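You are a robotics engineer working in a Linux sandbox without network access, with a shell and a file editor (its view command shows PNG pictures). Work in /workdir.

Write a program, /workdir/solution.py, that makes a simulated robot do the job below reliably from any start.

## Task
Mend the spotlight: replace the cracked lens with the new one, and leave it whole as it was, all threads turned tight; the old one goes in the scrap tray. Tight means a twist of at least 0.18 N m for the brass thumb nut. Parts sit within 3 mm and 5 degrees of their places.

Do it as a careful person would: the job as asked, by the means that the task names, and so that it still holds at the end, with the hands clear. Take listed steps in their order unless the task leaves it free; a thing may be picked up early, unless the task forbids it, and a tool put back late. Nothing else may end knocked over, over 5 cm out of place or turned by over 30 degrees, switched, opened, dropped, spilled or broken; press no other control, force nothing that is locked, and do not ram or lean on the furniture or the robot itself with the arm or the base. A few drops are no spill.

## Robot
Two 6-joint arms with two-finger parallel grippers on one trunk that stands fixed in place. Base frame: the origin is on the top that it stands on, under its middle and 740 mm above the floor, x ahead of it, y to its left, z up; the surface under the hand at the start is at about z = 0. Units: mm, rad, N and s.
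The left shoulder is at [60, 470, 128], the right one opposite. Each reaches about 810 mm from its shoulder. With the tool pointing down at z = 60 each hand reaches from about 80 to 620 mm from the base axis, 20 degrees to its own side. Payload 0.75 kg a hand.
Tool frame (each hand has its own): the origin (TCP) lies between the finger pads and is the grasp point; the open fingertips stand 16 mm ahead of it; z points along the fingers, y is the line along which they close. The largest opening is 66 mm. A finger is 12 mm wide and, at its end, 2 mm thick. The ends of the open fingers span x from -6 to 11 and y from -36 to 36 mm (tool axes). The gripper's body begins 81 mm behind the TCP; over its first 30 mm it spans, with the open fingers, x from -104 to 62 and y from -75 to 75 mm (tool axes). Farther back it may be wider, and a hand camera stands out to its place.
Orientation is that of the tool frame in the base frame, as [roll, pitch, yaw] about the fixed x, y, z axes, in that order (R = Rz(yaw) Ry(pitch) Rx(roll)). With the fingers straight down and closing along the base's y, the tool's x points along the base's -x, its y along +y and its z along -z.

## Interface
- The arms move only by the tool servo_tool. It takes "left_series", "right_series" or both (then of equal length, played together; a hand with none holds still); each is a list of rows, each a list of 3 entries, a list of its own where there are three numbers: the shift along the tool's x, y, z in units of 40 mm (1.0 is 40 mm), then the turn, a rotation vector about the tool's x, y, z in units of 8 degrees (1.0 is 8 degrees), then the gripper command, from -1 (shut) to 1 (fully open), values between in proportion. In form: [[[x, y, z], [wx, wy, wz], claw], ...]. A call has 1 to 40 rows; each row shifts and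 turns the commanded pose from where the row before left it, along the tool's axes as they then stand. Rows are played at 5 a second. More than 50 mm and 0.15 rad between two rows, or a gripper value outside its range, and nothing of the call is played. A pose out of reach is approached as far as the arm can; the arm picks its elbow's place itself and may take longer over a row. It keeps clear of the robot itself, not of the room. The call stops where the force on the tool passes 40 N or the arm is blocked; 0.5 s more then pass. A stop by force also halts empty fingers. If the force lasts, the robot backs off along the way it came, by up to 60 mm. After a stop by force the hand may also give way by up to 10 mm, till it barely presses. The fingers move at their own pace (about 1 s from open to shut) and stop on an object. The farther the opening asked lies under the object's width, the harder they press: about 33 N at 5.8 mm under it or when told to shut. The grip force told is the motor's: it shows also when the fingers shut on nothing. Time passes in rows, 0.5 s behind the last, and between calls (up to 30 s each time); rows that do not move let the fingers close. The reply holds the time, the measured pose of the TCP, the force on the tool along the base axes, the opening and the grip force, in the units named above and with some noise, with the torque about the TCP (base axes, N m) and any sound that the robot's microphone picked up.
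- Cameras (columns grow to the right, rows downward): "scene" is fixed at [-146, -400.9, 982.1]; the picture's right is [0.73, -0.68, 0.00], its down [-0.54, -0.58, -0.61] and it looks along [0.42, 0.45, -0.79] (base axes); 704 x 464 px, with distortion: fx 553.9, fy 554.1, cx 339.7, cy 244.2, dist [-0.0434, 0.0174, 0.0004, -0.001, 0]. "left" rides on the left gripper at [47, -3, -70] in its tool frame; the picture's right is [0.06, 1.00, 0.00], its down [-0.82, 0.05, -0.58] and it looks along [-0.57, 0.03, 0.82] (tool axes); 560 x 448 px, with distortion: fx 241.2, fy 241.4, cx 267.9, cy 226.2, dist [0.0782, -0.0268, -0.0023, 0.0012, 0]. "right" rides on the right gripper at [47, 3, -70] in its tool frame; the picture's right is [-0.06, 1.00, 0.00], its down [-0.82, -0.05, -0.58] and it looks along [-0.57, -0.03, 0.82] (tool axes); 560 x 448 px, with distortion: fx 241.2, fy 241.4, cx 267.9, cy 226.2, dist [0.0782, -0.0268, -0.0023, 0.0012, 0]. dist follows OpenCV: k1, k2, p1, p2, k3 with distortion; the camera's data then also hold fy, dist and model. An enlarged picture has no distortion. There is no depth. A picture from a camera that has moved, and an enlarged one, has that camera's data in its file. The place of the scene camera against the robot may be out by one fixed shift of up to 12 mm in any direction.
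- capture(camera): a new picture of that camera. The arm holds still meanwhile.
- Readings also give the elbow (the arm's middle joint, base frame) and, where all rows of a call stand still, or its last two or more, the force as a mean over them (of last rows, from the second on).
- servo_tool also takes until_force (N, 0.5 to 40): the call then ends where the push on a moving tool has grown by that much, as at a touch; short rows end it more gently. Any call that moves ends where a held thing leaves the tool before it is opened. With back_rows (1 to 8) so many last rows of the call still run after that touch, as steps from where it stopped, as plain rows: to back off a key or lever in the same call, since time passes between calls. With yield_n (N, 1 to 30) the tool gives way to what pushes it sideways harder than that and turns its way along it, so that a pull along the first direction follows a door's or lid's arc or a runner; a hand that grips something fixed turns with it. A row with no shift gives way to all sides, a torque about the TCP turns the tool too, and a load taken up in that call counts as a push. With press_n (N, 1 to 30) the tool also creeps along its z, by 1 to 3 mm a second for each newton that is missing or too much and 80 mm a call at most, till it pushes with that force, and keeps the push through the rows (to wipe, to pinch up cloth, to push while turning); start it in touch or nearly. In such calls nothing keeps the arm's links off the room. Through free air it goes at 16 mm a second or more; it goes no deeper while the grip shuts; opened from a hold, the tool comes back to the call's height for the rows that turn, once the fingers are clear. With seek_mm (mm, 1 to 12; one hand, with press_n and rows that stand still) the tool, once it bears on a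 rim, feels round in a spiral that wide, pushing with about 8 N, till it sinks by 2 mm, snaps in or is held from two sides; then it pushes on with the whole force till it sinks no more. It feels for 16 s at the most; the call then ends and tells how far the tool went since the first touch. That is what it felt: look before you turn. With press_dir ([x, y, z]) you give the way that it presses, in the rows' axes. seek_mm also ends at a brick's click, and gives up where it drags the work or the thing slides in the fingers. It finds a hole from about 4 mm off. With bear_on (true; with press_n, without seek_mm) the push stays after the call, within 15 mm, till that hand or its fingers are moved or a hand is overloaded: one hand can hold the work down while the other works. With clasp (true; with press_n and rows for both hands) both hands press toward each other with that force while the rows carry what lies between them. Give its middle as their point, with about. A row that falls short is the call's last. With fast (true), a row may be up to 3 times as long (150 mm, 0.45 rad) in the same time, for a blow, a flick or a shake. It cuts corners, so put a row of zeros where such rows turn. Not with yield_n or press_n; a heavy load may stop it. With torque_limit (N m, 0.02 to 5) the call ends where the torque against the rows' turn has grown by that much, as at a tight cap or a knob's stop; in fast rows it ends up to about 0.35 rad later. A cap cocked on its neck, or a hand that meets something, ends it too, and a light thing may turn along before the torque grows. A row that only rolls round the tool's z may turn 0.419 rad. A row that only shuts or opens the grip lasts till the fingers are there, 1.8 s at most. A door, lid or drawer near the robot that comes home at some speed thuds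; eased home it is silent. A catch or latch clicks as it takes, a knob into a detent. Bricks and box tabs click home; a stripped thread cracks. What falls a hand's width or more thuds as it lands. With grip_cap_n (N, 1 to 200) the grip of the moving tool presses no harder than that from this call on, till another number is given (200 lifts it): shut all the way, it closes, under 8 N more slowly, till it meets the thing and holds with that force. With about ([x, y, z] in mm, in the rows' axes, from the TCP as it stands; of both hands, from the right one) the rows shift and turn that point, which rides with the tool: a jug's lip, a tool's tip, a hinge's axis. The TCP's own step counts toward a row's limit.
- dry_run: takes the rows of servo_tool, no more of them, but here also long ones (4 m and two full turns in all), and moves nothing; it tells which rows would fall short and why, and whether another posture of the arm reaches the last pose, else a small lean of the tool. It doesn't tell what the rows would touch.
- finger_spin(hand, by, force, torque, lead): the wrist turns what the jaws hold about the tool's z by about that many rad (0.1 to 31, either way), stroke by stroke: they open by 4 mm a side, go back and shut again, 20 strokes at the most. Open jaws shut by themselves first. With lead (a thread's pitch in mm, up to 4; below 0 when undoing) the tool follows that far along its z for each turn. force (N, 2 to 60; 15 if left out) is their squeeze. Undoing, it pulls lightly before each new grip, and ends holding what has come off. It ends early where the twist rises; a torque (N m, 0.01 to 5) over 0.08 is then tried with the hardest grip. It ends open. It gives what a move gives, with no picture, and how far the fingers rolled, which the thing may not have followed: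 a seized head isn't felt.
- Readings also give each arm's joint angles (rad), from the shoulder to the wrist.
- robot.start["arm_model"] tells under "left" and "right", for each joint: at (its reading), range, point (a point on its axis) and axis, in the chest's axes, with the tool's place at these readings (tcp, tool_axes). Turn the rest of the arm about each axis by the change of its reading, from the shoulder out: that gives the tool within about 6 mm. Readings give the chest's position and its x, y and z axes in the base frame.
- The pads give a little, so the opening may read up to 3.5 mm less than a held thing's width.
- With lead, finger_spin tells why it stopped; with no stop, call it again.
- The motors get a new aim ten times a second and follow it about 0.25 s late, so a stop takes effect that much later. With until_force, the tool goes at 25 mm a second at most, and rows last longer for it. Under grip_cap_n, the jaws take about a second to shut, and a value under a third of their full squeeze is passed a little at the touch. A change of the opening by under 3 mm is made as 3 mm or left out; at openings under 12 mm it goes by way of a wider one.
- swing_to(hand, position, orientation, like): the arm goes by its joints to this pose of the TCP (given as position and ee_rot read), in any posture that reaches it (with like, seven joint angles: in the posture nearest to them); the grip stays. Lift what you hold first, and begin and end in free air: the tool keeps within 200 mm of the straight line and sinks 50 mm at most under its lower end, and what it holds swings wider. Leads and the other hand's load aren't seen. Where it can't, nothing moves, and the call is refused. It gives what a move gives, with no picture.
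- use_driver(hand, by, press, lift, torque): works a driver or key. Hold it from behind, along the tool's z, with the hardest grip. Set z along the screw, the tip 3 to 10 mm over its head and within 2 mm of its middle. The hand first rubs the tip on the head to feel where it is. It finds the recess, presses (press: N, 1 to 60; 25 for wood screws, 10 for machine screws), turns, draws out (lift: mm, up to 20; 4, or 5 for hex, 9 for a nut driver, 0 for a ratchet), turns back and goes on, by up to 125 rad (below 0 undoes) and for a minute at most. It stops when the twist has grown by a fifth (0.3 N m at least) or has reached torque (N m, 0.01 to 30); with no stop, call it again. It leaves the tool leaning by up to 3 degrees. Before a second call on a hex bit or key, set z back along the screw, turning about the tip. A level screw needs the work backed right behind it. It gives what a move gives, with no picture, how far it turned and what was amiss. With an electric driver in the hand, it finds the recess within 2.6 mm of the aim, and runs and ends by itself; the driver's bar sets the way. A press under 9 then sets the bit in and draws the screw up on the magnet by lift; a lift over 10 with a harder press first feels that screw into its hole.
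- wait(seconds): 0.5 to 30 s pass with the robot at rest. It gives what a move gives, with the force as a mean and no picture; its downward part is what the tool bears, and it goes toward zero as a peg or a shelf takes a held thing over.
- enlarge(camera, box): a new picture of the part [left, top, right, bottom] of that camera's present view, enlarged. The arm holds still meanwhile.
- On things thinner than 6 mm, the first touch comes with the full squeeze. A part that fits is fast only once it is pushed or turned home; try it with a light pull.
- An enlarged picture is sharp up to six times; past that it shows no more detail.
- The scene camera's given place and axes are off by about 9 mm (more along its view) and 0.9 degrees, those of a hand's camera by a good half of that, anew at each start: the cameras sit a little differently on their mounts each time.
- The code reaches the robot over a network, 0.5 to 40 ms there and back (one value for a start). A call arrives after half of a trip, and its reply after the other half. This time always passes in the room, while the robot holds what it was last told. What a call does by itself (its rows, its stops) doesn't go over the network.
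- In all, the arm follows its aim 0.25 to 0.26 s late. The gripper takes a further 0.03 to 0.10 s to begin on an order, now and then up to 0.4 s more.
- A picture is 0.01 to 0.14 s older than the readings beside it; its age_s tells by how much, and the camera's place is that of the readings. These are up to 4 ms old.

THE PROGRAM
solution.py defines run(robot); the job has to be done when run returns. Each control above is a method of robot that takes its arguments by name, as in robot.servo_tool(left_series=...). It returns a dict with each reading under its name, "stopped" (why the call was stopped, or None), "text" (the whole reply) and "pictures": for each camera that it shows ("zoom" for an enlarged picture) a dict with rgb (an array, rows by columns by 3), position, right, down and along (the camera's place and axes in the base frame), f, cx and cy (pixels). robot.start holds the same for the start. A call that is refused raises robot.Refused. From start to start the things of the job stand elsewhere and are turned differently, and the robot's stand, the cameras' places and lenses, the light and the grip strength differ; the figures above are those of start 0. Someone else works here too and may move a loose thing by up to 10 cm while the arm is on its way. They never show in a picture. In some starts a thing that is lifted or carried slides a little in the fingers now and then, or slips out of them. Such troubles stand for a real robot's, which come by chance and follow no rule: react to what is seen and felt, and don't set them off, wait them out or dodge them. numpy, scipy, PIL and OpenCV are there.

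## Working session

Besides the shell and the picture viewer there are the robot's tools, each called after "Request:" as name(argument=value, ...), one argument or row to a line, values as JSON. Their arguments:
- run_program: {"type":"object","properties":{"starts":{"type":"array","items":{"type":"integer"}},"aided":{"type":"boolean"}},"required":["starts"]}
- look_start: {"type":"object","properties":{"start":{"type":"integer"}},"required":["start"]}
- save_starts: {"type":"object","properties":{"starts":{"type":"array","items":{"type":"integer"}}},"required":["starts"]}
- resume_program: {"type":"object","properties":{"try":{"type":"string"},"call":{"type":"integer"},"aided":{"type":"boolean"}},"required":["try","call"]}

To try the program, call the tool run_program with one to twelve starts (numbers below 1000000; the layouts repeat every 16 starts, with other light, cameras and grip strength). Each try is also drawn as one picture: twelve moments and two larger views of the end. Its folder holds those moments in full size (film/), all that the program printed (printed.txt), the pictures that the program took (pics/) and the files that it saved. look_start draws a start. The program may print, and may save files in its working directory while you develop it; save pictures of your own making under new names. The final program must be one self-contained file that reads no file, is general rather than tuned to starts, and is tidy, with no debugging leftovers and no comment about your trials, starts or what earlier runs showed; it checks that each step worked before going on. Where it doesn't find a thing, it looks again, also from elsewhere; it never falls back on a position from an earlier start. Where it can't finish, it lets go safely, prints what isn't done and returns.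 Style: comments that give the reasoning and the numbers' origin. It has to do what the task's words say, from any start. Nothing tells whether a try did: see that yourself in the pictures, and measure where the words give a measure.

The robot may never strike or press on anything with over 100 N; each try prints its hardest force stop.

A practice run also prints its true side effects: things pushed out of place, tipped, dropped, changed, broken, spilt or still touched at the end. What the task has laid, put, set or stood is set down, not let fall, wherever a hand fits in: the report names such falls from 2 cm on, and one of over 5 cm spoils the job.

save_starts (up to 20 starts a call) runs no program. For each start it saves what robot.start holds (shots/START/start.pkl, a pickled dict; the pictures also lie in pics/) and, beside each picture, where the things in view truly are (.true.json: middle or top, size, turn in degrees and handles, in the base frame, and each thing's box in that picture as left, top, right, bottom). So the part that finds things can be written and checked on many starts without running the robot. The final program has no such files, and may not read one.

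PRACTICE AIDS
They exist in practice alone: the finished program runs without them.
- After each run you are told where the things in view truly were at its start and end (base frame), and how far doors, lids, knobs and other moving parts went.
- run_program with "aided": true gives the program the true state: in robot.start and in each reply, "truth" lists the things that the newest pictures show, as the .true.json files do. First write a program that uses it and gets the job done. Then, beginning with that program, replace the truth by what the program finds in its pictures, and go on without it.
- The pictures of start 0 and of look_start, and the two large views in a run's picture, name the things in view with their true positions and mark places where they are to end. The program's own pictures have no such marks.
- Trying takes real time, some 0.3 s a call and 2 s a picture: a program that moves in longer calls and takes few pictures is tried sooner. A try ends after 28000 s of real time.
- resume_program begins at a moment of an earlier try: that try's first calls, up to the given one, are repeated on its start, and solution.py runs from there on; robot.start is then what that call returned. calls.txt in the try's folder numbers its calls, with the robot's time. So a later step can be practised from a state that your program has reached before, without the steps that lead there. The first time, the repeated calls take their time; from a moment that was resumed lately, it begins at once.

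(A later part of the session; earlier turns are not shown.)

```bash
cd /workdir/dev; ./lg 024_start0 170 | grep -v -e 'sight right' -e twist -e 'sunk' -e pulled | sed -n '1,175p'
```

```text
[   1    0.0] candidate [246. -79.] fit(0.71 n662)
[   4    6.3] fingers right fit(0.99 n118) [-0.97  2.67 -4.29 -0.29 -0.2  -0.03]
[  43   62.5] errors [-0.01  0.06 -0.42  1.15 -0.03 -0.96] [-0.98  1.4   0.14 -0.12] [ 0.73 -2.88  4.56 -0.03  0.14 -0.09] [236.81 -77.8 ] 0.20924359503540774
[  43   62.5] scene fit(0.79 n970) [ 3.15  2.21 -2.59]
[  44   62.5] scene fit(0.78 n969) [ 3.26  2.34 -2.96]
[  44   62.5] survey scrap tray 0.97 [ 312.81 -254.9 ]
[  44   62.5] survey new lens 0.99 [318. 164.]
[  44   62.5] STEP bring the new lens within reach
[  48   82.2] fingers left fit(0.99 n118) [-1.59 -3.   -5.52  0.4  -0.17 -0.2 ]
[  55   88.2] sight left fit(0.78 n833) [ 6.39 10.7  -2.51  1.91  1.95  1.43]
[  62   94.0] sight left fit(0.75 n714) [ 0.56 -0.36  0.12 -0.14 -0.14 -0.1 ]
[  69  100.8] sight left fit(0.74 n552) [-0.13  0.11 -0.2  -0.19  0.21 -0.07]
[  74  104.5] sight left fit(0.73 n581) [-0.18  0.06  0.22 -0.14  0.26  0.01]
[  79  113.6] sight left fit(0.70 n557) [-0.76 -0.31 -0.06 -0.26  0.13  0.17]
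[  84  121.4] sight left fit(0.77 n824) [-0.11  0.4   0.08  0.19  0.07  0.03]
[  86  122.8] errors [ 0.02 -0.28  0.17 -1.61 -2.52 -1.55] [ 0.35  1.67  0.22 -0.01] [ 1.58  3.02  5.48 -0.18  0.02  0.29] [252.58 -77.09] 0.4133609942989398
[  87  124.1]   grip left new lens clear 19 roll 0.99 
[  90  128.4]   recognise new lens 0.98 fit(0.77 n229) [319.23 166.1   -1.64]
[  94  133.3]   measure new lens 0.85 3 [-0.24 -0.8  -0.68  0.25 -0.17  0.  ]
[  97  136.2]   at grip [-0.86 -0.3   0.11  0.13 -0.11  0.04]
[  98  137.6]   shut new lens 50.8 [320.23 166.52  25.75]
[  99  139.1]   place for new lens [130.  55.   0.] -1.44 clear 29
[ 102  146.1]   measure new lens 0.89 3 [ 0.43 -1.24 -0.65  0.18 -0.03  0.  ]
[ 102  146.1]   held [-2.94  0.21 26.58] tilt 0.1 w 50.2
[ 107  151.2]   down new lens [129.85  53.13   0.66] 0.2
[ 111  159.9] STEP take the right nut off
[ 147  231.1]   place for right nut [ 115. -200.    0.] -0.15 clear 32
[ 151  243.3]   measure right nut 0.79 3 [-0.08  0.02 -0.64 -0.47  0.69  0.  ]
[ 151  243.3]   held [-0.23 -0.11 21.74] tilt 1.8 w 22.8
[ 156  248.4]   down right nut [ 115.77 -197.47   -0.68] 0.2
[ 159  252.4] STEP take the left nut off
[ 195  324.4]   place for left nut [ 175. -245.    0.] 0.38 clear 22
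[ 199  336.1]   measure left nut 0.86 3 [ 1.36  0.   -0.47 -0.36  1.84  0.02]
[ 199  336.1]   held [-0.16  0.19 21.93] tilt 1.6 w 22.8
[ 204  341.2]   down left nut [ 174.71 -244.4    -0.44] 0.3
[ 207  345.2] STEP take the shade off
[ 215  356.4]   measure shade 0.76 1 [-0.62 -0.57  0.54 -0.02 -0.04  0.05]
[ 218  359.2]   at grip [ 0.21 -0.47  1.35  0.06  0.04  0.15]
[ 219  360.6]   shut shade 56.8 [235.58 -78.7  177.87]
[ 220  363.4]   place for shade [ 295. -410.    0.] 1.16 clear 32
[ 223  371.4]   measure shade 0.7 12 [-0.4   0.34  3.28 -0.05  0.18 -0.07]
[ 223  371.4]   held [-0.17 -0.09 25.12] tilt 0.1 w 55.8
[ 229  379.8]   down shade [ 295.91 -411.07   -0.33] 0.2
[ 232  384.4] STEP take the retainer off
[ 240  394.1]   measure retainer 0.93 1 [ 0.03  0.75  0.08 -0.13 -0.08  0.07]
[ 243  397.2]   at grip [ 0.49 -0.54  0.6  -0.04  0.03  0.05]
[ 244  398.6]   shut retainer 55.4 [235.82 -77.65 154.56]
[ 245  402.3]   place for retainer [ 100. -110.    0.] 0.9 clear 21
[ 248  408.2]   measure retainer 0.86 1 [ 0.18  0.08 -1.2  -0.32 -0.58 -0.5 ]
[ 248  408.2]   held [ 0.33 -0.21 29.49] tilt 0.6 w 55.4
[ 254  414.0]   down retainer [  99.84 -109.7    -0.36] 0.2
[ 257  418.1] STEP put the cracked lens in the scrap tray
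[ 265  427.7]   measure cracked lens 0.84 3 [ 0.54  0.3   0.53  0.   -0.03 -0.  ]
[ 268  430.8]   at grip [-0.32  0.11  0.59 -0.07  0.04  0.19]
[ 269  432.2]   shut cracked lens 50.8 [237.52 -79.02 152.22]
[ 273  439.4]   recognise scrap tray 0.53 [ 316.01 -254.9 ]
[ 276  443.8]   measure cracked lens 0.84 3 [ 0.03 -0.02 -0.51 -0.07  0.04  0.  ]
[ 276  443.8]   held [ 0.42  0.04 26.76] tilt 0.1 w 50.8
[ 280  448.2]   down cracked lens [ 317.11 -254.57    4.95] 0.3
[ 283  451.5] STEP put the new lens in its place
[ 283  451.5]   grip right new lens clear 28 roll -0.39 
[ 284  452.4]   grip right new lens clear 28 roll -0.39 
[ 287  461.4]   recognise new lens 1.0 fit(0.78 n230) [131.51  53.82  -0.16]
[ 291  466.0]   measure new lens 0.0 4 [-0.03 -4.33 -1.71 -2.42  0.19  0.36]
[ 291  466.0] MISHAP the new lens is not where it was
[ 294  469.5]   grip right new lens clear 28 roll -0.4 
[ 295  470.5]   grip right new lens clear 28 roll -0.4 
[ 298  472.9]   recognise new lens 0.99 fit(0.59 n229) [205.36  48.3   -5.04]
[ 298  472.9] MISHAP the new lens is not where it was
[ 301  476.1]   grip right new lens clear 13 roll -0.79 
[ 302  477.1]   grip right new lens clear 13 roll -0.79 
[ 305  480.2]   recognise new lens 0.99 fit(0.78 n212) [204.84  47.86   0.35]
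[ 309  483.1]   measure new lens 0.82 3 [-0.26  0.01  0.67 -0.27 -0.13 -0.  ]
[ 312  485.9]   at grip [-1.09 -1.07 -4.65 -0.6   0.05  0.03]
[ 313  487.6]   shut new lens 50.5 [204.55  50.25  31.75]
[ 315  493.1]   # servo_tool {} time: 493.1 | stops so far: 1, the hardest at 43 N | stopped in row 12 (right hand): the force on the tool passed its limit at 43 N (the r
[ 315  493.1] MISHAP a move was stopped: stopped in row 12 (right hand): the force on the tool passed its limit at 43 N (the readings are from after the stop); the comman
[ 320  501.2]   measure new lens 0.36 14 [ 5.39  0.84 -2.14  0.93  8.63  0.09]
[ 320  501.2]   held [-4.52  0.   30.82] tilt 11.9 w 50.2
[ 322  504.7]   seat fit(0.75 n100) [-0.13  0.27  1.57 -0.05  0.54  0.07]
[ 326  508.5]   poke new lens 0 [-1.69 -1.93 -5.92 -1.11  0.59  0.44]
[ 327  509.2]   ended new lens [ -1.52  -1.78 -14.86  -1.27   0.59   0.4 ] [ 2.5  4.9 15.9]
[ 330  511.3]   measure new lens 0.37 14 [-1.35  0.14  0.86 -0.58  0.16  0.01]
[ 330  511.3]   held [-4.52  0.   30.82] tilt 11.9 w 50.2
[ 332  515.0]   seat fit(0.77 n118) [-0.06  0.18  1.18 -0.09  0.6   0.07]
[ 336  518.5]   poke new lens 1 [-1.36 -2.75 -6.2  -1.36  0.5   0.29]
[ 337  519.2]   ended new lens [ -1.31  -2.67 -15.23  -1.62   0.63   0.24] [ 2.8  2.6 15.7]
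[ 340  521.4]   measure new lens 0.41 14 [ 2.95 -0.15 -1.57  1.25 12.07 -0.2 ]
[ 340  521.4]   held [-4.52  0.   30.82] tilt 11.9 w 50.2
[ 342  524.4]   seat fit(0.77 n123) [ 0.04  0.56  1.07 -0.03  0.43  0.09]
[ 346  527.7]   poke new lens 2 [-0.74 -1.46 -6.19 -0.94  0.53  0.21]
[ 347  528.5]   ended new lens [ -0.26  -1.56 -15.22  -1.27   0.49   0.33] [ 3.6  4.3 16.7]
[ 350  530.6]   measure new lens 0.38 14 [-2.11  3.   -6.41  0.37 -9.72  0.51]
[ 350  530.6]   held [-4.52  0.   30.82] tilt 11.9 w 50.2
[ 352  534.1]   seat fit(0.72 n92) [-0.15  0.28  1.52  0.    0.54  0.09]
[ 356  537.4]   poke new lens 3 [ 0.14 -1.8  -5.54 -1.07  0.48 -0.04]
[ 357  538.1]   ended new lens [ -1.42  -1.71 -14.09  -1.24   0.56   0.22] [ 1.7  2.7 14.2]
[ 360  540.2]   measure new lens 0.37 14 [-1.91  0.02  0.55  0.45 -5.41  0.17]
[ 360  540.2]   held [-4.52  0.   30.82] tilt 11.9 w 50.2
[ 362  543.8]   seat fit(0.81 n125) [ 0.18  0.36  1.28 -0.04  0.48  0.1 ]
[ 366  547.0]   poke new lens 4 [-0.8  -1.07 -5.26 -0.81  0.18  0.27]
[ 367  547.8]   ended new lens [ -0.8   -1.09 -14.19  -0.85   0.2    0.28] [ 3.9  5.  15.6]
[ 370  549.9]   measure new lens 0.38 14 [ 0.67  0.15 -1.44 -0.51 -1.96  0.05]
[ 370  549.9]   held [-4.52  0.   30.82] tilt 11.9 w 50.2
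[ 372  553.6]   seat fit(0.77 n95) [-0.06  0.33  1.62 -0.04  0.53  0.03]
[ 376  557.0]   poke new lens 5 [-0.46 -1.01 -4.88 -0.83  0.3  -0.03]
[ 377  557.7]   ended new lens [ -0.45  -0.93 -13.94  -1.1    0.44   0.04] [ 3.7  3.1 15.6]
[ 380  559.8]   measure new lens 0.38 14 [-0.96  0.5   1.65 -1.79 -2.52  0.05]
[ 380  559.8]   held [-4.52  0.   30.82] tilt 11.9 w 50.2
[ 382  563.3]   seat fit(0.79 n109) [ 0.08  0.11  1.59 -0.02  0.54 -0.  ]
[ 386  566.8]   poke new lens 6 [-1.26 -2.18 -4.69 -1.3   0.58  0.12]
[ 387  567.5]   ended new lens [ -1.22  -2.1  -13.66  -1.44   0.67   0.09] [ 5.   8.2 12.6]
[ 390  569.6]   measure new lens 0.38 14 [ 0.48  0.48 -1.15 -1.11 -1.62  0.02]
[ 390  569.6]   held [-4.52  0.   30.82] tilt 11.9 w 50.2
[ 392  573.5]   seat fit(0.79 n108) [-0.29  0.29  1.27 -0.05  0.57  0.04]
[ 396  576.9]   poke new lens 7 [-0.39 -1.6  -5.13 -0.72  0.41  0.21]
[ 397  577.6]   ended new lens [ -1.59  -1.53 -13.79  -1.01   0.54   0.35] [ 4.   4.3 14.7]
[ 398  578.7] MISHAP the new lens won't go into its place
[ 403  583.4]   measure new lens 0.44 14 [ 1.11 -0.24 -2.97  0.39  0.93  0.  ]
[ 403  583.4]   held [-4.52  0.   30.82] tilt 11.9 w 50.2
[ 405  587.0]   seat fit(0.79 n135) [ 0.14  0.46  1.37 -0.01  0.39  0.04]
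[ 409  590.6]   poke new lens 0 [-1.18 -0.06 -4.11 -0.85  0.14 -0.01]
[ 410  591.3]   ended new lens [ -2.3    0.41 -12.67  -1.17   0.33   0.27] [ 3.8  6.3 13.9]
[ 413  593.4]   measure new lens 0.49 14 [ 0.63  0.1  -0.76  0.7  -2.26  0.02]
[ 413  593.4]   held [-6.06  0.19 31.42] tilt 14.2 w 50.2
[ 415  596.9]   seat fit(0.80 n128) [-0.09  0.38  1.3  -0.03  0.53  0.11]
[ 419  600.0]   poke new lens 1 [ 0.65 -3.11 -2.28 -0.55  0.07 -0.32]
[ 421  601.5]   ended new lens [-2.35 -2.52 -9.08 -1.08  0.33  0.05] [4.7 7.3 9.7]
[ 424  603.8]   measure new lens 0.82 14 [ -2.75   0.16  -0.35  -0.14 -20.87   0.3 ]
[ 424  603.8]   held [-9.49  0.16 30.06] tilt 35.0 w 50.2
[ 426  607.5]   seat fit(0.82 n113) [-0.13  0.29  1.43 -0.04  0.51  0.12]
[ 430  611.1]   poke new lens 2 [-0.07 -1.3  -2.39 -0.35  0.2  -0.06]
[ 435  614.6]   ended new lens [-1.87 -2.96 -4.46 -1.24 -0.15 -0.04] [ 6.3  5.9 11. ]
[ 438  617.0]   measure new lens 0.9 3 [-0.18  0.03  0.47  0.09 -2.58  0.  ]
[ 438  617.0]   held [-9.74  0.17 29.51] tilt 37.6 w 50.2
[ 440  618.1]   seat fit(0.95 n63) [ 0.07  1.32  0.32  0.   -0.18  0.16]
[ 444  621.6]   poke new lens 3 [-0.08  0.39  0.57 -0.05 -0.14  0.03]
[ 449  625.2]   ended new lens [ 0.72  0.83 -0.82 -0.47 -0.55  0.25] [ 7.1  7.4 13.2]
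[ 454  629.6]   measure new lens 0.96 3 [-0.73  0.6   1.01  0.08 -0.39 -0.  ]
[ 454  629.6] STEP put the retainer in its place
[ 454  629.6]   grip right retainer clear 21 roll 0.57 
[ 455  630.6]   grip right retainer clear 21 roll 0.57 
[ 458  637.5]   recognise retainer 0.85 fit(0.83 n181) [  99.71 -110.43   -0.22]
[ 462  642.5]   measure retainer 0.88 1 [ 0.23  0.51 -0.52 -0.09 -0.17  0.02]
[ 465  645.3]   at grip [0.37 0.44 0.75 0.02 0.   0.09]
[ 466  646.7]   shut retainer 55.4 [  99.23 -110.59   28.35]
[ 470  654.1]   measure retainer 0.85 1 [ 0.1   0.14 -0.34  0.71  0.24  0.03]
[ 470  654.1]   held [-1.44 -0.02 28.7 ] tilt 0.8 w 55.4
[ 472  655.2]   seat fit(0.85 n115) [ 0.26  0.09  0.73 -0.34  0.03  0.05]
[ 476  658.5]   poke retainer 0 [-0.54  0.28  1.43  0.38 -0.13  0.04]
[ 495  672.2]   ended retainer [-0.45  0.28  0.76 -0.21  0.33  0.1 ] [ 2.6  4.4 11. ]
[ 500  676.6]   measure retainer 0.93 1 [ 0.57 -0.31  0.23 -0.15 -0.13 -0.  ]
[ 500  676.6] STEP put the shade in its place
[ 500  676.6]   grip right shade clear 32 roll -0.92 
[ 501  677.6]   grip right shade clear 32 roll -0.92 
[ 504  684.0]   recognise shade 0.76 fit(0.80 n396) [ 292.77 -410.71    0.17]
[ 508  688.9]   measure shade 0.78 1 [ 0.23  0.18  0.09 -0.34 -0.09  0.07]
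[ 511  691.7]   at grip [ 0.14 -1.26 -0.71 -0.03 -0.03  0.17]
[ 512  693.1]   shut shade 57.1 [ 292.87 -409.81   30.83]
[ 516  702.2]   measure shade 0.73 1 [ 0.13  0.22  0.2   0.03  0.06 -0.21]
[ 516  702.2]   held [ 0.24 -0.05 30.7 ] tilt 0.2 w 57.1
[ 518  703.4]   seat fit(0.89 n132) [ 0.28  0.16 -0.65  0.05  0.59 -0.01]
[ 522  706.8]   poke shade 0 [-0.43  0.03 -0.19  0.18 -0.05 -0.08]
[ 531  713.4]   ended shade [-0.42  0.66 -0.89 -0.44  0.25 -0.03] [2.8 7.6 9.2]
[ 536  717.5]   measure shade 0.75 1 [ 0.68 -0.75  0.16 -0.05  0.17 -0.  ]
[ 536  717.5] STEP put the right nut on and tighten it
[ 536  717.5]   grip right right nut clear 27 roll 0.06 
[ 537  719.0]   grip right right nut clear 27 roll 0.06 
[ 540  726.8]   recognise right nut 0.97 fit(0.82 n90) [ 114.42 -200.14    0.87]
[ 544  731.6]   measure right nut 0.67 3 [ 0.36  1.47 -0.8  -0.4  -0.1  -0.  ]
[ 547  734.4]   at grip [-0.62  0.03 -0.54  0.07 -0.04 -0.09]
[ 548  735.5]   shut right nut 22.8 [ 115.33 -199.51   21.45]
[ 552  744.4]   measure right nut 0.85 3 [ 1.52  0.25  0.15 -0.17  0.41 -0.  ]
[ 552  744.4]   held [-2.05  0.04 22.12] tilt 0.2 w 22.8
[ 554  745.5]   seat fit(0.78 n95) [-0.06  0.27  0.91 -0.05 -0.19 -0.13]
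```

View /workdir/runs/024_start0/film.png

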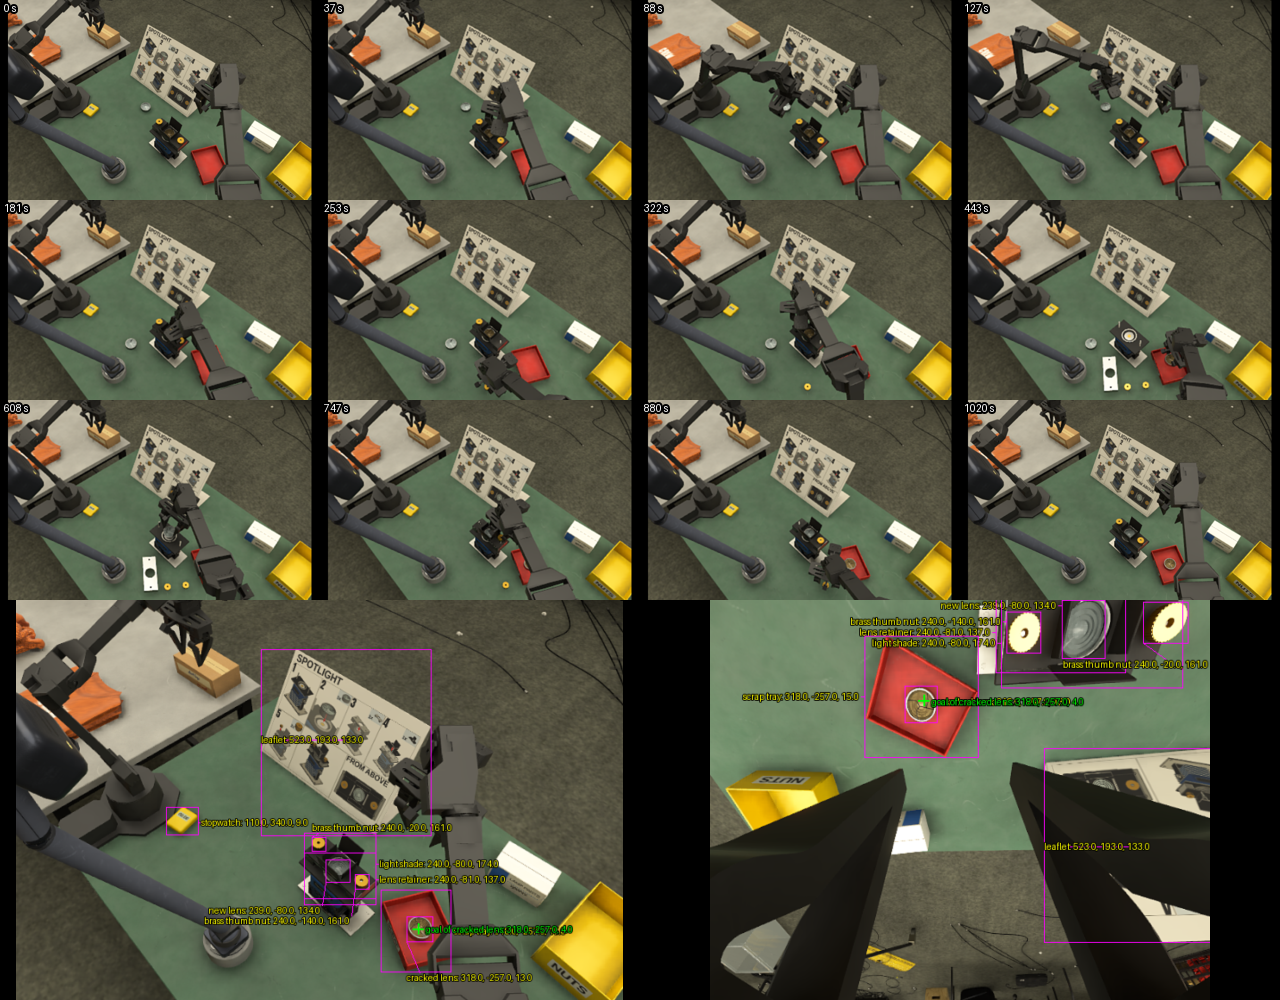

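```bash
cd /workdir/dev; grep -n -A14 'recognise new lens 0.99 fit(0.59' /workdir/runs/024_start0/log.txt | cut -c1-330;  sed -n '/^\[ 312/,/^\[ 322/p' /workdir/runs/024_start0/log.txt | cut -c1-420; sed -n 300,318p /workdir/runs/024_start0/calls.txt | cut -c1-200; ls /workdir/runs/024_start0/film; cat /workdir/runs/024_start0/printed.txt
```

```text
186:[ 298  472.9]   recognise new lens 0.99 fit(0.59 n229) [205.36  48.3   -5.04]
187-[ 298  472.9]       pic 34 rec new lens
188-[ 298  472.9] MISHAP the new lens is not where it was
189-[ 301  476.1]   grip right new lens clear 13 roll -0.79 lean [-10.39  -6.     0.  ]
190-[ 302  477.1]   grip right new lens clear 13 roll -0.79 lean [-10.39  -6.     0.  ]
191-[ 302  477.1]   travel right [130.91  51.78 137.18] -> [204.3   50.92  62.19] roll -0.79 n 5 top 122 clear [32, 32, 32, 26, 19]
192-[ 305  480.2]   recognise new lens 0.99 fit(0.78 n212) [204.84  47.86   0.35]
193-[ 305  480.2]       pic 35 rec new lens
194-[ 309  483.1]   measure new lens 0.82 3 [-0.26  0.01  0.67 -0.27 -0.13 -0.  ]
195-[ 309  483.1]       pic 36 measure new lens
196-[ 312  485.9]   at grip [-1.09 -1.07 -4.65 -0.6   0.05  0.03]
197-[ 313  487.6]   shut new lens 50.5 [204.55  50.25  31.75]
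198-[ 314  489.1]   travel right [203.21  45.31  48.31] -> [238.49 -78.81 186.09] roll 1.14 n 21 top 186 clear [20, 20, 20, 15, 10, 0, 0, 0, -5, -5, -4, 0, 0, 0, 0, 0, 5, 11, 14, 19, 25]
199-[ 315  493.1]   # servo_tool {} time: 493.1 | stops so far: 1, the hardest at 43 N | stopped in row 12 (right hand): the force on the tool passed its limit at 43 N (the readings are from after the stop); the commanded pose is now the measured one
200-[ 315  493.1] MISHAP a move was stopped: stopped in row 12 (right hand): the force on the tool passed its limit at 43 N (the readings are from after the stop); the commanded pose is now the measured one
[ 312  485.9]   at grip [-1.09 -1.07 -4.65 -0.6   0.05  0.03]
[ 313  487.6]   shut new lens 50.5 [204.55  50.25  31.75]
[ 314  489.1]   travel right [203.21  45.31  48.31] -> [238.49 -78.81 186.09] roll 1.14 n 21 top 186 clear [20, 20, 20, 15, 10, 0, 0, 0, -5, -5, -4, 0, 0, 0, 0, 0, 5, 11, 14, 19, 25]
[ 315  493.1]   # servo_tool {} time: 493.1 | stops so far: 1, the hardest at 43 N | stopped in row 12 (right hand): the force on the tool passed its limit at 43 N (the readings are from after the stop); the commanded pose is now the measured one
[ 315  493.1] MISHAP a move was stopped: stopped in row 12 (right hand): the force on the tool passed its limit at 43 N (the readings are from after the stop); the commanded pose is now the measured one
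[ 317  495.5]   travel right [212.12  13.62 165.84] -> [238.49 -78.81 186.09] roll 1.14 n 14 top 186 clear [11, 2, 11, 20, 20, 20, 23, 25, 25, 25, 22, 14, 18, 25]
[ 320  501.2]   measure new lens 0.36 14 [ 5.39  0.84 -2.14  0.93  8.63  0.09]
[ 320  501.2]       pic 37 measure new lens
[ 320  501.2]   held [-4.52  0.   30.82] tilt 11.9 w 50.2
[ 322  504.7]   seat fit(0.75 n100) [-0.13  0.27  1.57 -0.05  0.54  0.07]
300 474.4 s servo_tool
301 476.1 s servo_tool
302 477.1 s servo_tool
303 479.2 s servo_tool
304 480.2 s wait
305 480.2 s capture
306 481.2 s servo_tool
307 482.1 s servo_tool
308 483.1 s wait
309 483.1 s enlarge
310 484.1 s servo_tool
311 485.0 s servo_tool
312 485.9 s servo_tool
313 487.6 s servo_tool
314 489.1 s servo_tool
315 493.1 s servo_tool
316 493.8 s servo_tool
317 495.5 s servo_tool
318 500.2 s servo_tool
00_0s.png
01_37s.png
02_88s.png
03_127s.png
04_181s.png
05_253s.png
06_322s.png
07_443s.png
08_608s.png
09_747s.png
10_880s.png
11_1020s.png
Trying again: the new lens is not where it was.
Trying again: the new lens is not where it was.
Trying again: a move was stopped: stopped in row 12 (right hand): the force on the tool passed its limit at 43 N (the readings are from after the stop); the commanded pose is now the measured one.
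Trying again: the new lens won't go into its place.
The spotlight is mended.
```

```bash
cd /workdir/dev; for r in 024_start5 024_start10; do echo == $r; grep -B7 -A16 'MISHAP' /workdir/runs/$r/log.txt | grep -v -e ' pic ' | sed -e 's/lean \[[^]]*\]//' | cut -c1-260; done
```

```text
== 024_start5
[ 341  505.5]   recognise right nut 0.98 fit(0.94 n90) [ 158.55 -231.69    0.17]
[ 345  510.3]   measure right nut 0.77 3 [ 0.39  1.81 -0.69  0.47  0.53  0.01]
[ 348  513.2]   at grip [ 0.43  0.23 -0.84 -0.05 -0.32 -0.12]
[ 349  514.4]   shut right nut 24.5 [ 158.77 -231.01   22.  ]
[ 350  516.5]   # servo_tool {} time: 516.5 | stopped in row 5 (right hand): the held thing left the tool; the commanded pose is now the measured one
[ 350  516.5] MISHAP the right nut has left the fingers
[ 354  519.9] scene fit(0.71 n864) [-16.14  14.21  -1.71]
[ 354  519.9]   travel right [ 155.81 -237.55   90.05] -> [ 157.63 -234.91  230.  ] roll 0.0 n 6 top 230 clear [32, 32, 32, 32, 32, 32]
[ 357  523.6]   recognise right nut 0.99 fit(0.89 n90) [ 156.95 -237.54   -1.12]
[ 357  523.6]   grip right right nut clear 24 roll 0.13 
[ 358  525.1]   grip right right nut clear 24 roll 0.13 
[ 358  525.1]   travel right [ 157.9  -238.1   226.39] -> [ 156.9  -237.64  102.5 ] roll 0.13 n 6 top 206 clear [32, 32, 32, 32, 32, 32]
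[ 361  528.3]   recognise right nut 0.98 fit(0.93 n92) [ 156.97 -236.27    0.34]
[ 365  533.1]   measure right nut 0.75 3 [ 0.68  1.74 -0.83  0.09 -0.22  0.01]
[ 368  536.1]   at grip [ 0.1   0.49 -0.06 -0.31  0.05 -0.03]
[ 369  537.3]   shut right nut 22.8 [ 157.86 -235.9    21.21]
[ 370  538.8]   travel right [ 155.21 -241.37   48.84] -> [ 282.47 -138.83  210.04] roll 0.98 n 13 top 210 clear [32, 32, 32, 32, 32, 32, 32, 32, 32, 32, 29, 21, 25]
[ 373  545.0]   measure right nut 0.84 3 [-0.02  0.25  1.47  0.44  1.38 -0.01]
--
[ 412  641.5]   miss [ 0.31 -0.76 -2.2   1.09  1.42  1.1 ]
[ 414  653.1]   # servo_tool {'torque_limit': 0.12} time: 653.1 | stopped in row 35 (right hand): the torque grew by the amount asked; the commanded pose is now the measured one
[ 415  654.0]     twist [0.   0.24] 22.8
[ 416  654.9]     twist [0.   0.24 0.31] 22.8
[ 416  654.9]   sunk 6.07 tool [ 282.95 -138.85  176.81]  aim-read [-0.1 -0.2  0.  -1.6] F [1.3 1.2 1.3] M [-0.04  0.27  0.42] w 22.8 33.2 
[ 420  658.2]   measure right nut 0.6 4 [-0.74 -0.31  2.61 -0.31  0.71  0.  ]
[ 420  658.2] MISHAP the right nut doesn't sit in its place
[ 424  663.0]   travel right [ 281.96 -139.94  250.22] -> [ 283.42 -138.85  219.5 ] roll 2.8 n 26 top 250 clear [32, 32, 32, 32, 32, 32, 32, 32, 32, 32, 32, 32, 32, 32, 32, 32, 32, 30, 32, 32, 32, 32, 32, 32, 29, 25]
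[ 427  670.0] sight right fit(0.72 n353) [-0.3   0.15 -0.3  -0.23  0.48  0.3 ]
[ 431  674.6]   stroke 1 [ 1.04  0.19 -2.4  -0.32  0.2   0.22]
[ 435  683.1]   stroke 2 [ 0.46  1.25 -1.47 -0.24  0.02 -0.73]
[ 439  691.6]   stroke 3 [ 0.05  1.14 -0.77 -0.28  0.17 -0.37]
[ 443  700.4]   stroke 4 [ 0.11  1.98 -0.02 -0.14  0.04 -0.51]
[ 447  708.9]   stroke 5 [ 0.66  1.67 -0.63 -0.04 -0.01 -0.5 ]
[ 451  717.6]   stroke 6 [-0.5   0.26 -0.38 -0.21  0.19 -0.56]
[ 455  726.5]   stroke 7 [-0.73 -0.42 -2.17 -0.23  0.1  -0.62]
[ 458  731.8]   pulled tool [ 282.93 -139.31  188.38]  aim-read [ 1.7   1.23 -1.93 -0.09] F [-2.7 -2.4 -3.5] M [ 0.11 -0.03 -0.11] w 22.8 32.6 
[ 459  733.6]   travel right [ 283.08 -139.54  216.35] -> [ 283.11 -138.81  212.23] roll 0.98 n 35 top 216 clear [25, 25, 25, 25, 25, 25, 25, 25, 25, 25, 25, 25, 25, 25, 25, 25, 25, 25, 25, 25, 25, 25, 25, 25, 25, 25, 25, 25, 24, 25, 25, 25, 25, 25, 25]
[ 462  742.5]   measure right nut 0.82 3 [ 0.18  0.1  -0.32  0.91  1.69 -0.01]
[ 462  742.5]   held [-0.1   0.44 24.55] tilt 2.0 w 22.8
[ 464  743.6]   seat fit(0.70 n77) [ 0.04  0.42  0.22  0.11  0.27 -0.01]
== 024_start10
[ 482  736.5]   recognise left nut 0.98 fit(0.74 n90) [ 265.32 -306.09    1.31]
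[ 486  741.3]   measure left nut 0.73 3 [ 1.42  1.76 -0.55  0.16  0.55  0.  ]
[ 489  744.5]   at grip [-0.3  -0.78 -0.21 -0.05  0.17  0.1 ]
[ 490  746.1]   shut left nut 24.4 [ 266.6  -303.95   22.06]
[ 491  748.2]   # servo_tool {} time: 748.2 | stopped in row 5 (right hand): the held thing left the tool; the commanded pose is now the measured one
[ 491  748.2] MISHAP the left nut has left the fingers
[ 495  751.6] scene fit(0.79 n1004) [-16.73  -0.89  -6.3 ]
[ 495  751.6]   travel right [ 256.63 -311.85   87.47] -> [ 260.45 -309.21  230.  ] roll 0.0 n 6 top 230 clear [32, 32, 32, 32, 32, 32]
[ 498  755.5]   recognise left nut 0.91 fit(0.79 n90) [ 258.22 -312.61    1.2 ]
[ 498  755.5]   grip right left nut clear 30 roll -0.11 
[ 499  757.4]   grip right left nut clear 30 roll -0.11 
[ 499  757.4]   travel right [ 260.98 -313.16  223.46] -> [ 258.13 -312.69  102.5 ] roll -0.11 n 6 top 203 clear [32, 32, 32, 32, 32, 32]
[ 502  760.9]   recognise left nut 0.99 fit(0.76 n90) [ 258.33 -311.33    1.17]
[ 506  765.7]   measure left nut 0.63 4 [ 1.42  1.81 -0.58  0.84 -0.37  0.11]
[ 509  769.0]   at grip [ 0.01 -0.13 -0.89 -0.16  0.15 -0.14]
[ 510  770.1]   shut left nut 24.4 [ 259.26 -309.83   21.67]
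[ 511  771.8]   travel right [ 254.13 -314.76   49.76] -> [294.08 -20.53 210.25] roll 1.09 n 22 top 230 clear [32, 32, 32, 32, 32, 32, 32, 32, 32, 32, 32, 32, 32, 32, 32, 29, 25, 25, 25, 26, 32, 25]
[ 514  778.5]   measure left nut 0.83 3 [ 0.56 -0.25  0.27  0.65  0.91 -0.01]
```

```bash
cd /workdir/dev; for r in 024_start0 024_start5 024_start10; do echo == $r; grep -e poke -e ended -e twist -e 'sunk [56]' /workdir/runs/$r/log.txt | grep -v 'new lens' | sed -e 's/lean \[[^]]*\]//' | cut -c1-150; grep ' measure' /workdir/runs/$r/log.txt | grep -v ' pic ' | awk '{for(i=1;i<=NF;i++) if($i ~ /^0\.[0-9]+$/){print $(i-1),$i,$(i+1);break}}' | sort | tr '\n' ';'; echo; done
```

```text
== 024_start0
[ 476  658.5]   poke retainer 0 [-0.54  0.28  1.43  0.38 -0.13  0.04]
[ 495  672.2]   ended retainer [-0.45  0.28  0.76 -0.21  0.33  0.1 ] [ 2.6  4.4 11. ]
[ 522  706.8]   poke shade 0 [-0.43  0.03 -0.19  0.18 -0.05 -0.08]
[ 531  713.4]   ended shade [-0.42  0.66 -0.89 -0.44  0.25 -0.03] [2.8 7.6 9.2]
[ 558  748.9]   poke right nut 0 [ 0.27 -0.47  0.65 -0.1   0.05  0.02]
[ 561  751.1]   ended right nut [  0.71  -0.47 -10.87  -0.23   0.23  -0.07] [ 2.4  2.  10.5]
[ 570  758.0]   poke right nut 1 [ 0.3  -0.14 -1.11 -0.17  0.04  0.02]
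[ 575  761.6]   ended right nut [-0.72  0.04 -5.42 -0.15  0.16  0.06] [ 0.4  3.  12. ]
[ 601  845.2]   sunk 5.60 tool [ 237.36 -136.82  177.45]  aim-read [ 0.66 -1.04 -2.95 -0.49] F [ 0.  -1.9  0.5] M [-0.09  0.1   0.16] w 22.8 32.6 
[ 606  864.3]     twist [0.   0.22] 22.8
[ 607  865.2]     twist [0.   0.22 0.24] 22.8
[ 608  866.3]     twist [0.   0.22 0.24 0.31] 22.8
[ 608  866.3]   sunk 6.08 tool [ 235.49 -140.43  177.18]  aim-read [ 0.3  -0.2   0.   -1.83] F [2.5 2.  0.9] M [0.   0.02 0.42] w 22.8 33.6 
[ 634  896.6]   poke left nut 0 [ 0.68  0.8  -0.26 -0.2  -0.    0.2 ]
[ 638  899.5]   ended left nut [  0.76   0.95 -10.5   -0.63   0.17   0.23] [ 5.7 12.   6.4]
[ 647  906.7]   poke left nut 1 [ 0.07 -0.23 -0.67  0.17  0.    0.05]
[ 653  911.0]   ended left nut [-1.11 -0.23 -4.28  0.02  0.35  0.12] [3.9 8.6 9.4]
[ 679  989.4]   sunk 5.58 tool [236.65 -17.82 176.43]  aim-read [ 2.66 -1.06 -2.66 -1.37] F [-3.6 -8.9 -0.2] M [ 0.18 -0.03  0.08] w 22.8 32.7 
[ 684 1007.1]     twist [0.   0.27] 22.8
[ 685 1008.0]     twist [0.   0.27 0.35] 22.8
[ 685 1008.0]   sunk 6.07 tool [235.85 -19.31 175.97]  aim-read [ 0.   -0.1   0.1  -1.38] F [1.8 3.1 1.7] M [-0.14  0.04  0.43] w 22.8 33.3 
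lens 0.0 4;lens 0.36 14;lens 0.37 14;lens 0.37 14;lens 0.38 14;lens 0.38 14;lens 0.38 14;lens 0.38 14;lens 0.41 14;lens 0.44 14;lens 0.49 14;lens 0.82 14;lens 0.82 3;lens 0.84 3;lens 0.84 3;lens 0.85 3;lens 0.89 3;lens 0.9 3;lens 0.96 3;nut 0.67 3;nut 0.71 3;nut 0.76 4;nut 0.79 3;nut 0.85 3;nut 0.86 3;nut 0.86 3;nut 0.87 3;nut 0.92 3;nut 0.93 3;retainer 0.85 1;retainer 0.86 1;retainer 0.88 1;retainer 0.93 1;retainer 0.93 1;shade 0.7 12;shade 0.73 1;shade 0.75 1;shade 0.76 1;shade 0.78 1;
== 024_start5
[ 274  433.7]   poke retainer 0 [ 0.35 -0.46  1.17  0.22 -0.06 -0.03]
[ 293  447.5]   ended retainer [ 0.59 -0.44 -0.3  -0.52  0.45 -0.22] [ 2.9  3.2 11.6]
[ 320  484.5]   poke shade 0 [ 0.23  0.79  0.28  0.04 -0.12  0.19]
[ 332  493.2]   ended shade [-0.83  0.72  1.46 -0.71  0.73 -0.24] [3.2 6.  8.2]
[ 379  549.7]   poke right nut 0 [-0.63  0.85  2.29  0.23  0.13  0.3 ]
[ 384  553.3]   ended right nut [-0.26  0.06 -5.34 -0.32  0.5   0.1 ] [2.7 4.4 9.1]
[ 410  637.2]   sunk 5.62 tool [ 283.55 -137.06  178.03]  aim-read [-0.19  0.41 -2.4  -0.43] F [0.  0.  0.6] M [-0.05  0.35  0.11] w 22.8 33.2 
[ 415  654.0]     twist [0.   0.24] 22.8
[ 416  654.9]     twist [0.   0.24 0.31] 22.8
[ 416  654.9]   sunk 6.07 tool [ 282.95 -138.85  176.81]  aim-read [-0.1 -0.2  0.  -1.6] F [1.3 1.2 1.3] M [-0.04  0.27  0.42] w 22.8 33.2 
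[ 468  747.1]   poke right nut 0 [ 1.46  0.41  0.48  0.38  0.03 -0.06]
[ 475  752.2]   ended right nut [-0.12 -0.1  -6.23 -0.49  0.65 -0.02] [3.2 3.7 8.9]
[ 501  832.3]   sunk 5.61 tool [ 283.09 -138.    176.94]  aim-read [  0.35   0.88 -10.55  -0.59] F [1.4 1.  0.6] M [-0.12  0.27  0.15] w 22.8 33.0 
[ 506  848.9]     twist [0.   0.24] 22.8
[ 507  849.9]     twist [0.   0.24 0.29] 22.8
[ 507  849.9]   sunk 6.06 tool [ 282.79 -138.99  175.58]  aim-read [ 0.   -0.2   0.   -1.71] F [2.6 4.5 0.8] M [-0.01  0.27  0.41] w 22.8 33.6 
[ 533  880.2]   poke left nut 0 [ 0.25  0.27  0.08  0.05 -0.1   0.21]
[ 540  885.4]   ended left nut [-0.05  0.29 -5.34 -1.11  0.68  0.12] [ 5.8 10.5  7.3]
[ 566  965.3]   sunk 5.59 tool [282.99 -18.28 175.67]  aim-read [-0.47 -0.9  -0.94 -0.48] F [-2.  -6.6  0.3] M [ 0.03 -0.05  0.15] w 22.8 32.9 
[ 571  980.4]     twist [0.   0.23] 22.8
[ 572  981.3]     twist [0.   0.23 0.26] 22.8
[ 573  982.2]     twist [0.   0.23 0.26 0.36] 22.8
[ 573  982.2]   sunk 6.08 tool [283.16 -18.28 176.  ]  aim-read [-0.1   0.1   0.   -2.13] F [ 0.3 -1.4  0.4] M [ 0.03 -0.16  0.49] w 22.8 32.8 
lens 0.85 3;lens 0.85 3;lens 0.86 3;lens 0.87 3;lens 0.9 3;nut 0.6 4;nut 0.6 4;nut 0.71 3;nut 0.75 3;nut 0.77 3;nut 0.78 3;nut 0.81 3;nut 0.82 3;nut 0.83 3;nut 0.84 3;nut 0.84 3;retainer 0.82 1;retainer 0.87 1;retainer 0.89 1;retainer 0.89 1;retainer 0.9 1;shade 0.62 12;shade 0.75 1;shade 0.78 1;shade 0.8 1;shade 0.81 1;
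== 024_start10
[ 339  524.8]   poke retainer 0 [ 0.16 -0.88  1.55 -0.04  0.04  0.11]
[ 360  540.6]   ended retainer [ 0.47 -1.03 -0.7  -0.52  0.38  0.08] [ 2.1  3.4 10.7]
[ 387  577.5]   poke shade 0 [-0.12  0.58  1.32  0.16 -0.09 -0.15]
[ 395  583.5]   ended shade [-0.83 -0.17 -0.03 -0.03 -0.14 -0.11] [3.6 9.7 9.9]
[ 422  614.0]   poke right nut 0 [0.54 0.02 0.67 0.09 0.23 0.28]
[ 425  616.3]   ended right nut [  0.58   0.2  -11.22  -0.21   0.45   0.26] [ 2.6  2.7 12.5]
[ 434  623.3]   poke right nut 1 [ 0.76 -0.8   0.51  0.15 -0.1  -0.45]
[ 441  628.6]   ended right nut [-0.86  0.16 -4.53 -0.85  0.59 -0.2 ] [4.5 7.5 8.4]
[ 467  709.5]   sunk 5.62 tool [ 295.3  -139.32  175.93]  aim-read [-0.59 -2.13 -1.11 -1.  ] F [-0.5 -0.1  0.6] M [0.05 0.26 0.17] w 22.7 32.4 
[ 472  725.0]     twist [0.   0.25] 22.7
[ 473  725.9]     twist [0.   0.25 0.26] 22.7
[ 474  726.9]     twist [0.   0.25 0.26 0.36] 22.8
[ 474  726.9]   sunk 6.07 tool [ 294.42 -140.73  175.52]  aim-read [ 0.2   0.2   0.   -1.73] F [ 1.4 -0.9  0.9] M [0.07 0.02 0.49] w 22.8 33.1 
[ 520  783.0]   poke left nut 0 [-0.45 -0.16 -0.36 -0.01  0.15  0.35]
[ 524  786.0]   ended left nut [  0.96   0.46 -10.4   -0.64   0.44   0.2 ] [ 7.1 12.5  7.4]
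[ 533  793.5]   poke left nut 1 [-0.1  -0.73  1.52  0.27  0.04 -0.16]
[ 538  797.3]   ended left nut [-0.56 -0.36 -4.73 -0.1   0.22 -0.2 ] [ 5.9 11.9  9.9]
[ 564  880.6]   sunk 5.59 tool [294.26 -18.15 175.1 ]  aim-read [ 1.28 -1.83 -0.21 -0.85] F [-0.1 -0.7  0.5] M [-0.09  0.39  0.1 ] w 22.7 32.7 
[ 569  895.8]     twist [0.   0.22] 22.7
[ 570  896.7]     twist [0.   0.22 0.32] 22.7
[ 570  896.7]   sunk 5.99 tool [293.83 -20.4  174.5 ]  aim-read [ 0.    0.   -0.1  -1.44] F [1.8 2.8 1.5] M [-0.09  0.2   0.42] w 22.7 32.8 
lens 0.78 3;lens 0.82 3;lens 0.82 3;lens 0.86 3;lens 0.86 3;lens 0.87 3;lens 0.89 3;nut 0.63 4;nut 0.65 3;nut 0.73 3;nut 0.82 3;nut 0.82 3;nut 0.83 3;nut 0.84 3;nut 0.85 3;nut 0.86 3;nut 0.87 3;nut 0.89 3;retainer 0.81 1;retainer 0.83 1;retainer 0.84 1;retainer 0.93 1;retainer 0.95 1;shade 0.63 1;shade 0.67 12;shade 0.68 1;shade 0.7 1;shade 0.74 1;
```

```bash
cd /workdir/dev; sed -n '/^\[ 468/,/^\[ 512/p' /workdir/runs/024_start5/log.txt | grep -v ' pic ' | sed -e 's/lean \[[^]]*\]//' | cut -c1-170; for r in 024_start0 024_start5 024_start10; do grep 'sunk' /workdir/runs/$r/log.txt | sed -e 's/.*aim-read \[\([^]]*\)\].*/\1/' | awk '{printf "%s ",$3}'; echo; done
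```

```text
[ 468  747.1]   poke right nut 0 [ 1.46  0.41  0.48  0.38  0.03 -0.06]
[ 469  747.9]       sink [ 281.81 -137.53  191.13] 2.3 [3.5 5.7 1.8]
[ 470  748.6]       sink [ 281.99 -137.4   189.53] 2.4 [3.3 4.8 1.7]
[ 471  749.3]       sink [ 281.88 -137.35  188.03] 2.6 [4.3 4.6 4.2]
[ 472  750.0]       sink [ 282.   -137.56  185.7 ] 1.6 [2.7 4.7 2.1]
[ 473  750.8]       sink [ 282.4  -138.05  183.49] 0.8 [2.7 4.  2.8]
[ 474  751.5]       sink [ 282.84 -138.21  183.  ] 2.6 [4.3 4.9 6.3]
[ 475  752.2]       sink [ 282.78 -138.26  182.99] 5.1 [3.2 3.7 8.9]
[ 475  752.2]   ended right nut [-0.12 -0.1  -6.23 -0.49  0.65 -0.02] [3.2 3.7 8.9]
[ 477  755.9]   sunk 0.29 tool [ 283.06 -138.08  182.22]  aim-read [-1.77  0.41 -6.38 -0.63] F [3.5 2.6 0.6] M [-0.12  0.19  0.11] w 22.8 33.1 
[ 479  760.2]   miss [ 1.77  0.15 -1.19  0.56  1.88  0.59]
[ 481  769.4]   sunk 1.18 tool [ 283.04 -139.04  180.83]  aim-read [-1.77  1.51 -5.87 -0.5 ] F [4.  3.2 0.1] M [-0.08  0.21  0.16] w 22.8 33.0 
[ 483  773.6]   miss [ 1.25  1.26 -1.24  0.86  1.84  0.96]
[ 485  782.7]   sunk 2.06 tool [ 282.77 -139.65  180.29]  aim-read [-0.58  2.18 -6.75 -0.59] F [2.3 2.7 0.3] M [-0.13  0.27  0.08] w 22.8 33.0 
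[ 487  786.9]   miss [ 0.51  0.99 -1.54  0.94  1.76  0.94]
[ 489  795.0]   sunk 2.95 tool [ 283.12 -138.28  180.11]  aim-read [-0.35  1.31 -8.16 -0.82] F [-0.1 -1.7  0.1] M [0.   0.2  0.14] w 22.8 32.9 
[ 491  799.2]   miss [ 0.15 -0.5  -2.55  0.59  2.01  1.24]
[ 493  807.9]   sunk 3.84 tool [ 283.41 -137.56  179.62]  aim-read [-0.4   1.2  -9.22 -0.72] F [-1.4 -4.1 -0.9] M [-0.01  0.18  0.12] w 22.8 33.4 
[ 495  812.2]   miss [ 0.54 -0.75 -1.94  0.68  1.86  0.54]
[ 497  820.2]   sunk 4.73 tool [ 283.49 -137.89  178.4 ]  aim-read [ -0.32   1.26 -10.19  -0.39] F [-0.4 -3.1 -0.6] M [-0.04  0.24  0.12] w 22.8 32.4 
[ 499  824.5]   miss [ 0.04 -0.1  -1.5   0.74  1.91  0.74]
[ 501  832.3]   sunk 5.61 tool [ 283.09 -138.    176.94]  aim-read [  0.35   0.88 -10.55  -0.59] F [1.4 1.  0.6] M [-0.12  0.27  0.15] w 22.8 33.0 
[ 503  836.6]   miss [-0.23 -0.82 -1.02  0.55  1.96  0.75]
[ 505  848.0]   # servo_tool {'torque_limit': 0.12} time: 848.0 | stopped in row 35 (right hand): the torque grew by the amount asked; the commanded pose is now the measu
[ 506  848.9]     twist [0.   0.24] 22.8
[ 507  849.9]     twist [0.   0.24 0.29] 22.8
[ 507  849.9]   sunk 6.06 tool [ 282.79 -138.99  175.58]  aim-read [ 0.   -0.2   0.   -1.71] F [2.6 4.5 0.8] M [-0.01  0.27  0.41] w 22.8 33.6 
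[ 511  853.1]   measure right nut 0.6 4 [-0.55 -0.48  2.45 -0.46  0.45 -0.  ]
[ 511  853.1] CHECKPOINT s1 call 511
[ 511  853.1] STEP put the left nut on and tighten it
[ 511  853.1]   grip right left nut clear 28 roll 0.13 
[ 512  854.6]   grip right left nut clear 28 roll 0.13 
-1.69 -0.68 -0.08 0.17 -0.15 -1.57 -2.95 0. -1.28 1.13 0.48 -0.44 -0.6 -1.91 -2.66 0.1 
-2.42 -0.41 1.07 1.25 0.51 -1.05 -2.4 0. -6.38 -5.87 -6.75 -8.16 -9.22 -10.19 -10.55 0. 4.81 3.32 0.71 -0.04 -0.17 -1.21 -0.94 0. 
0.65 1.26 1.18 1.16 0.69 -0.2 -1.11 0. 3.64 3.85 1.65 1.5 0.36 -0.21 -0.21 -0.1 
```

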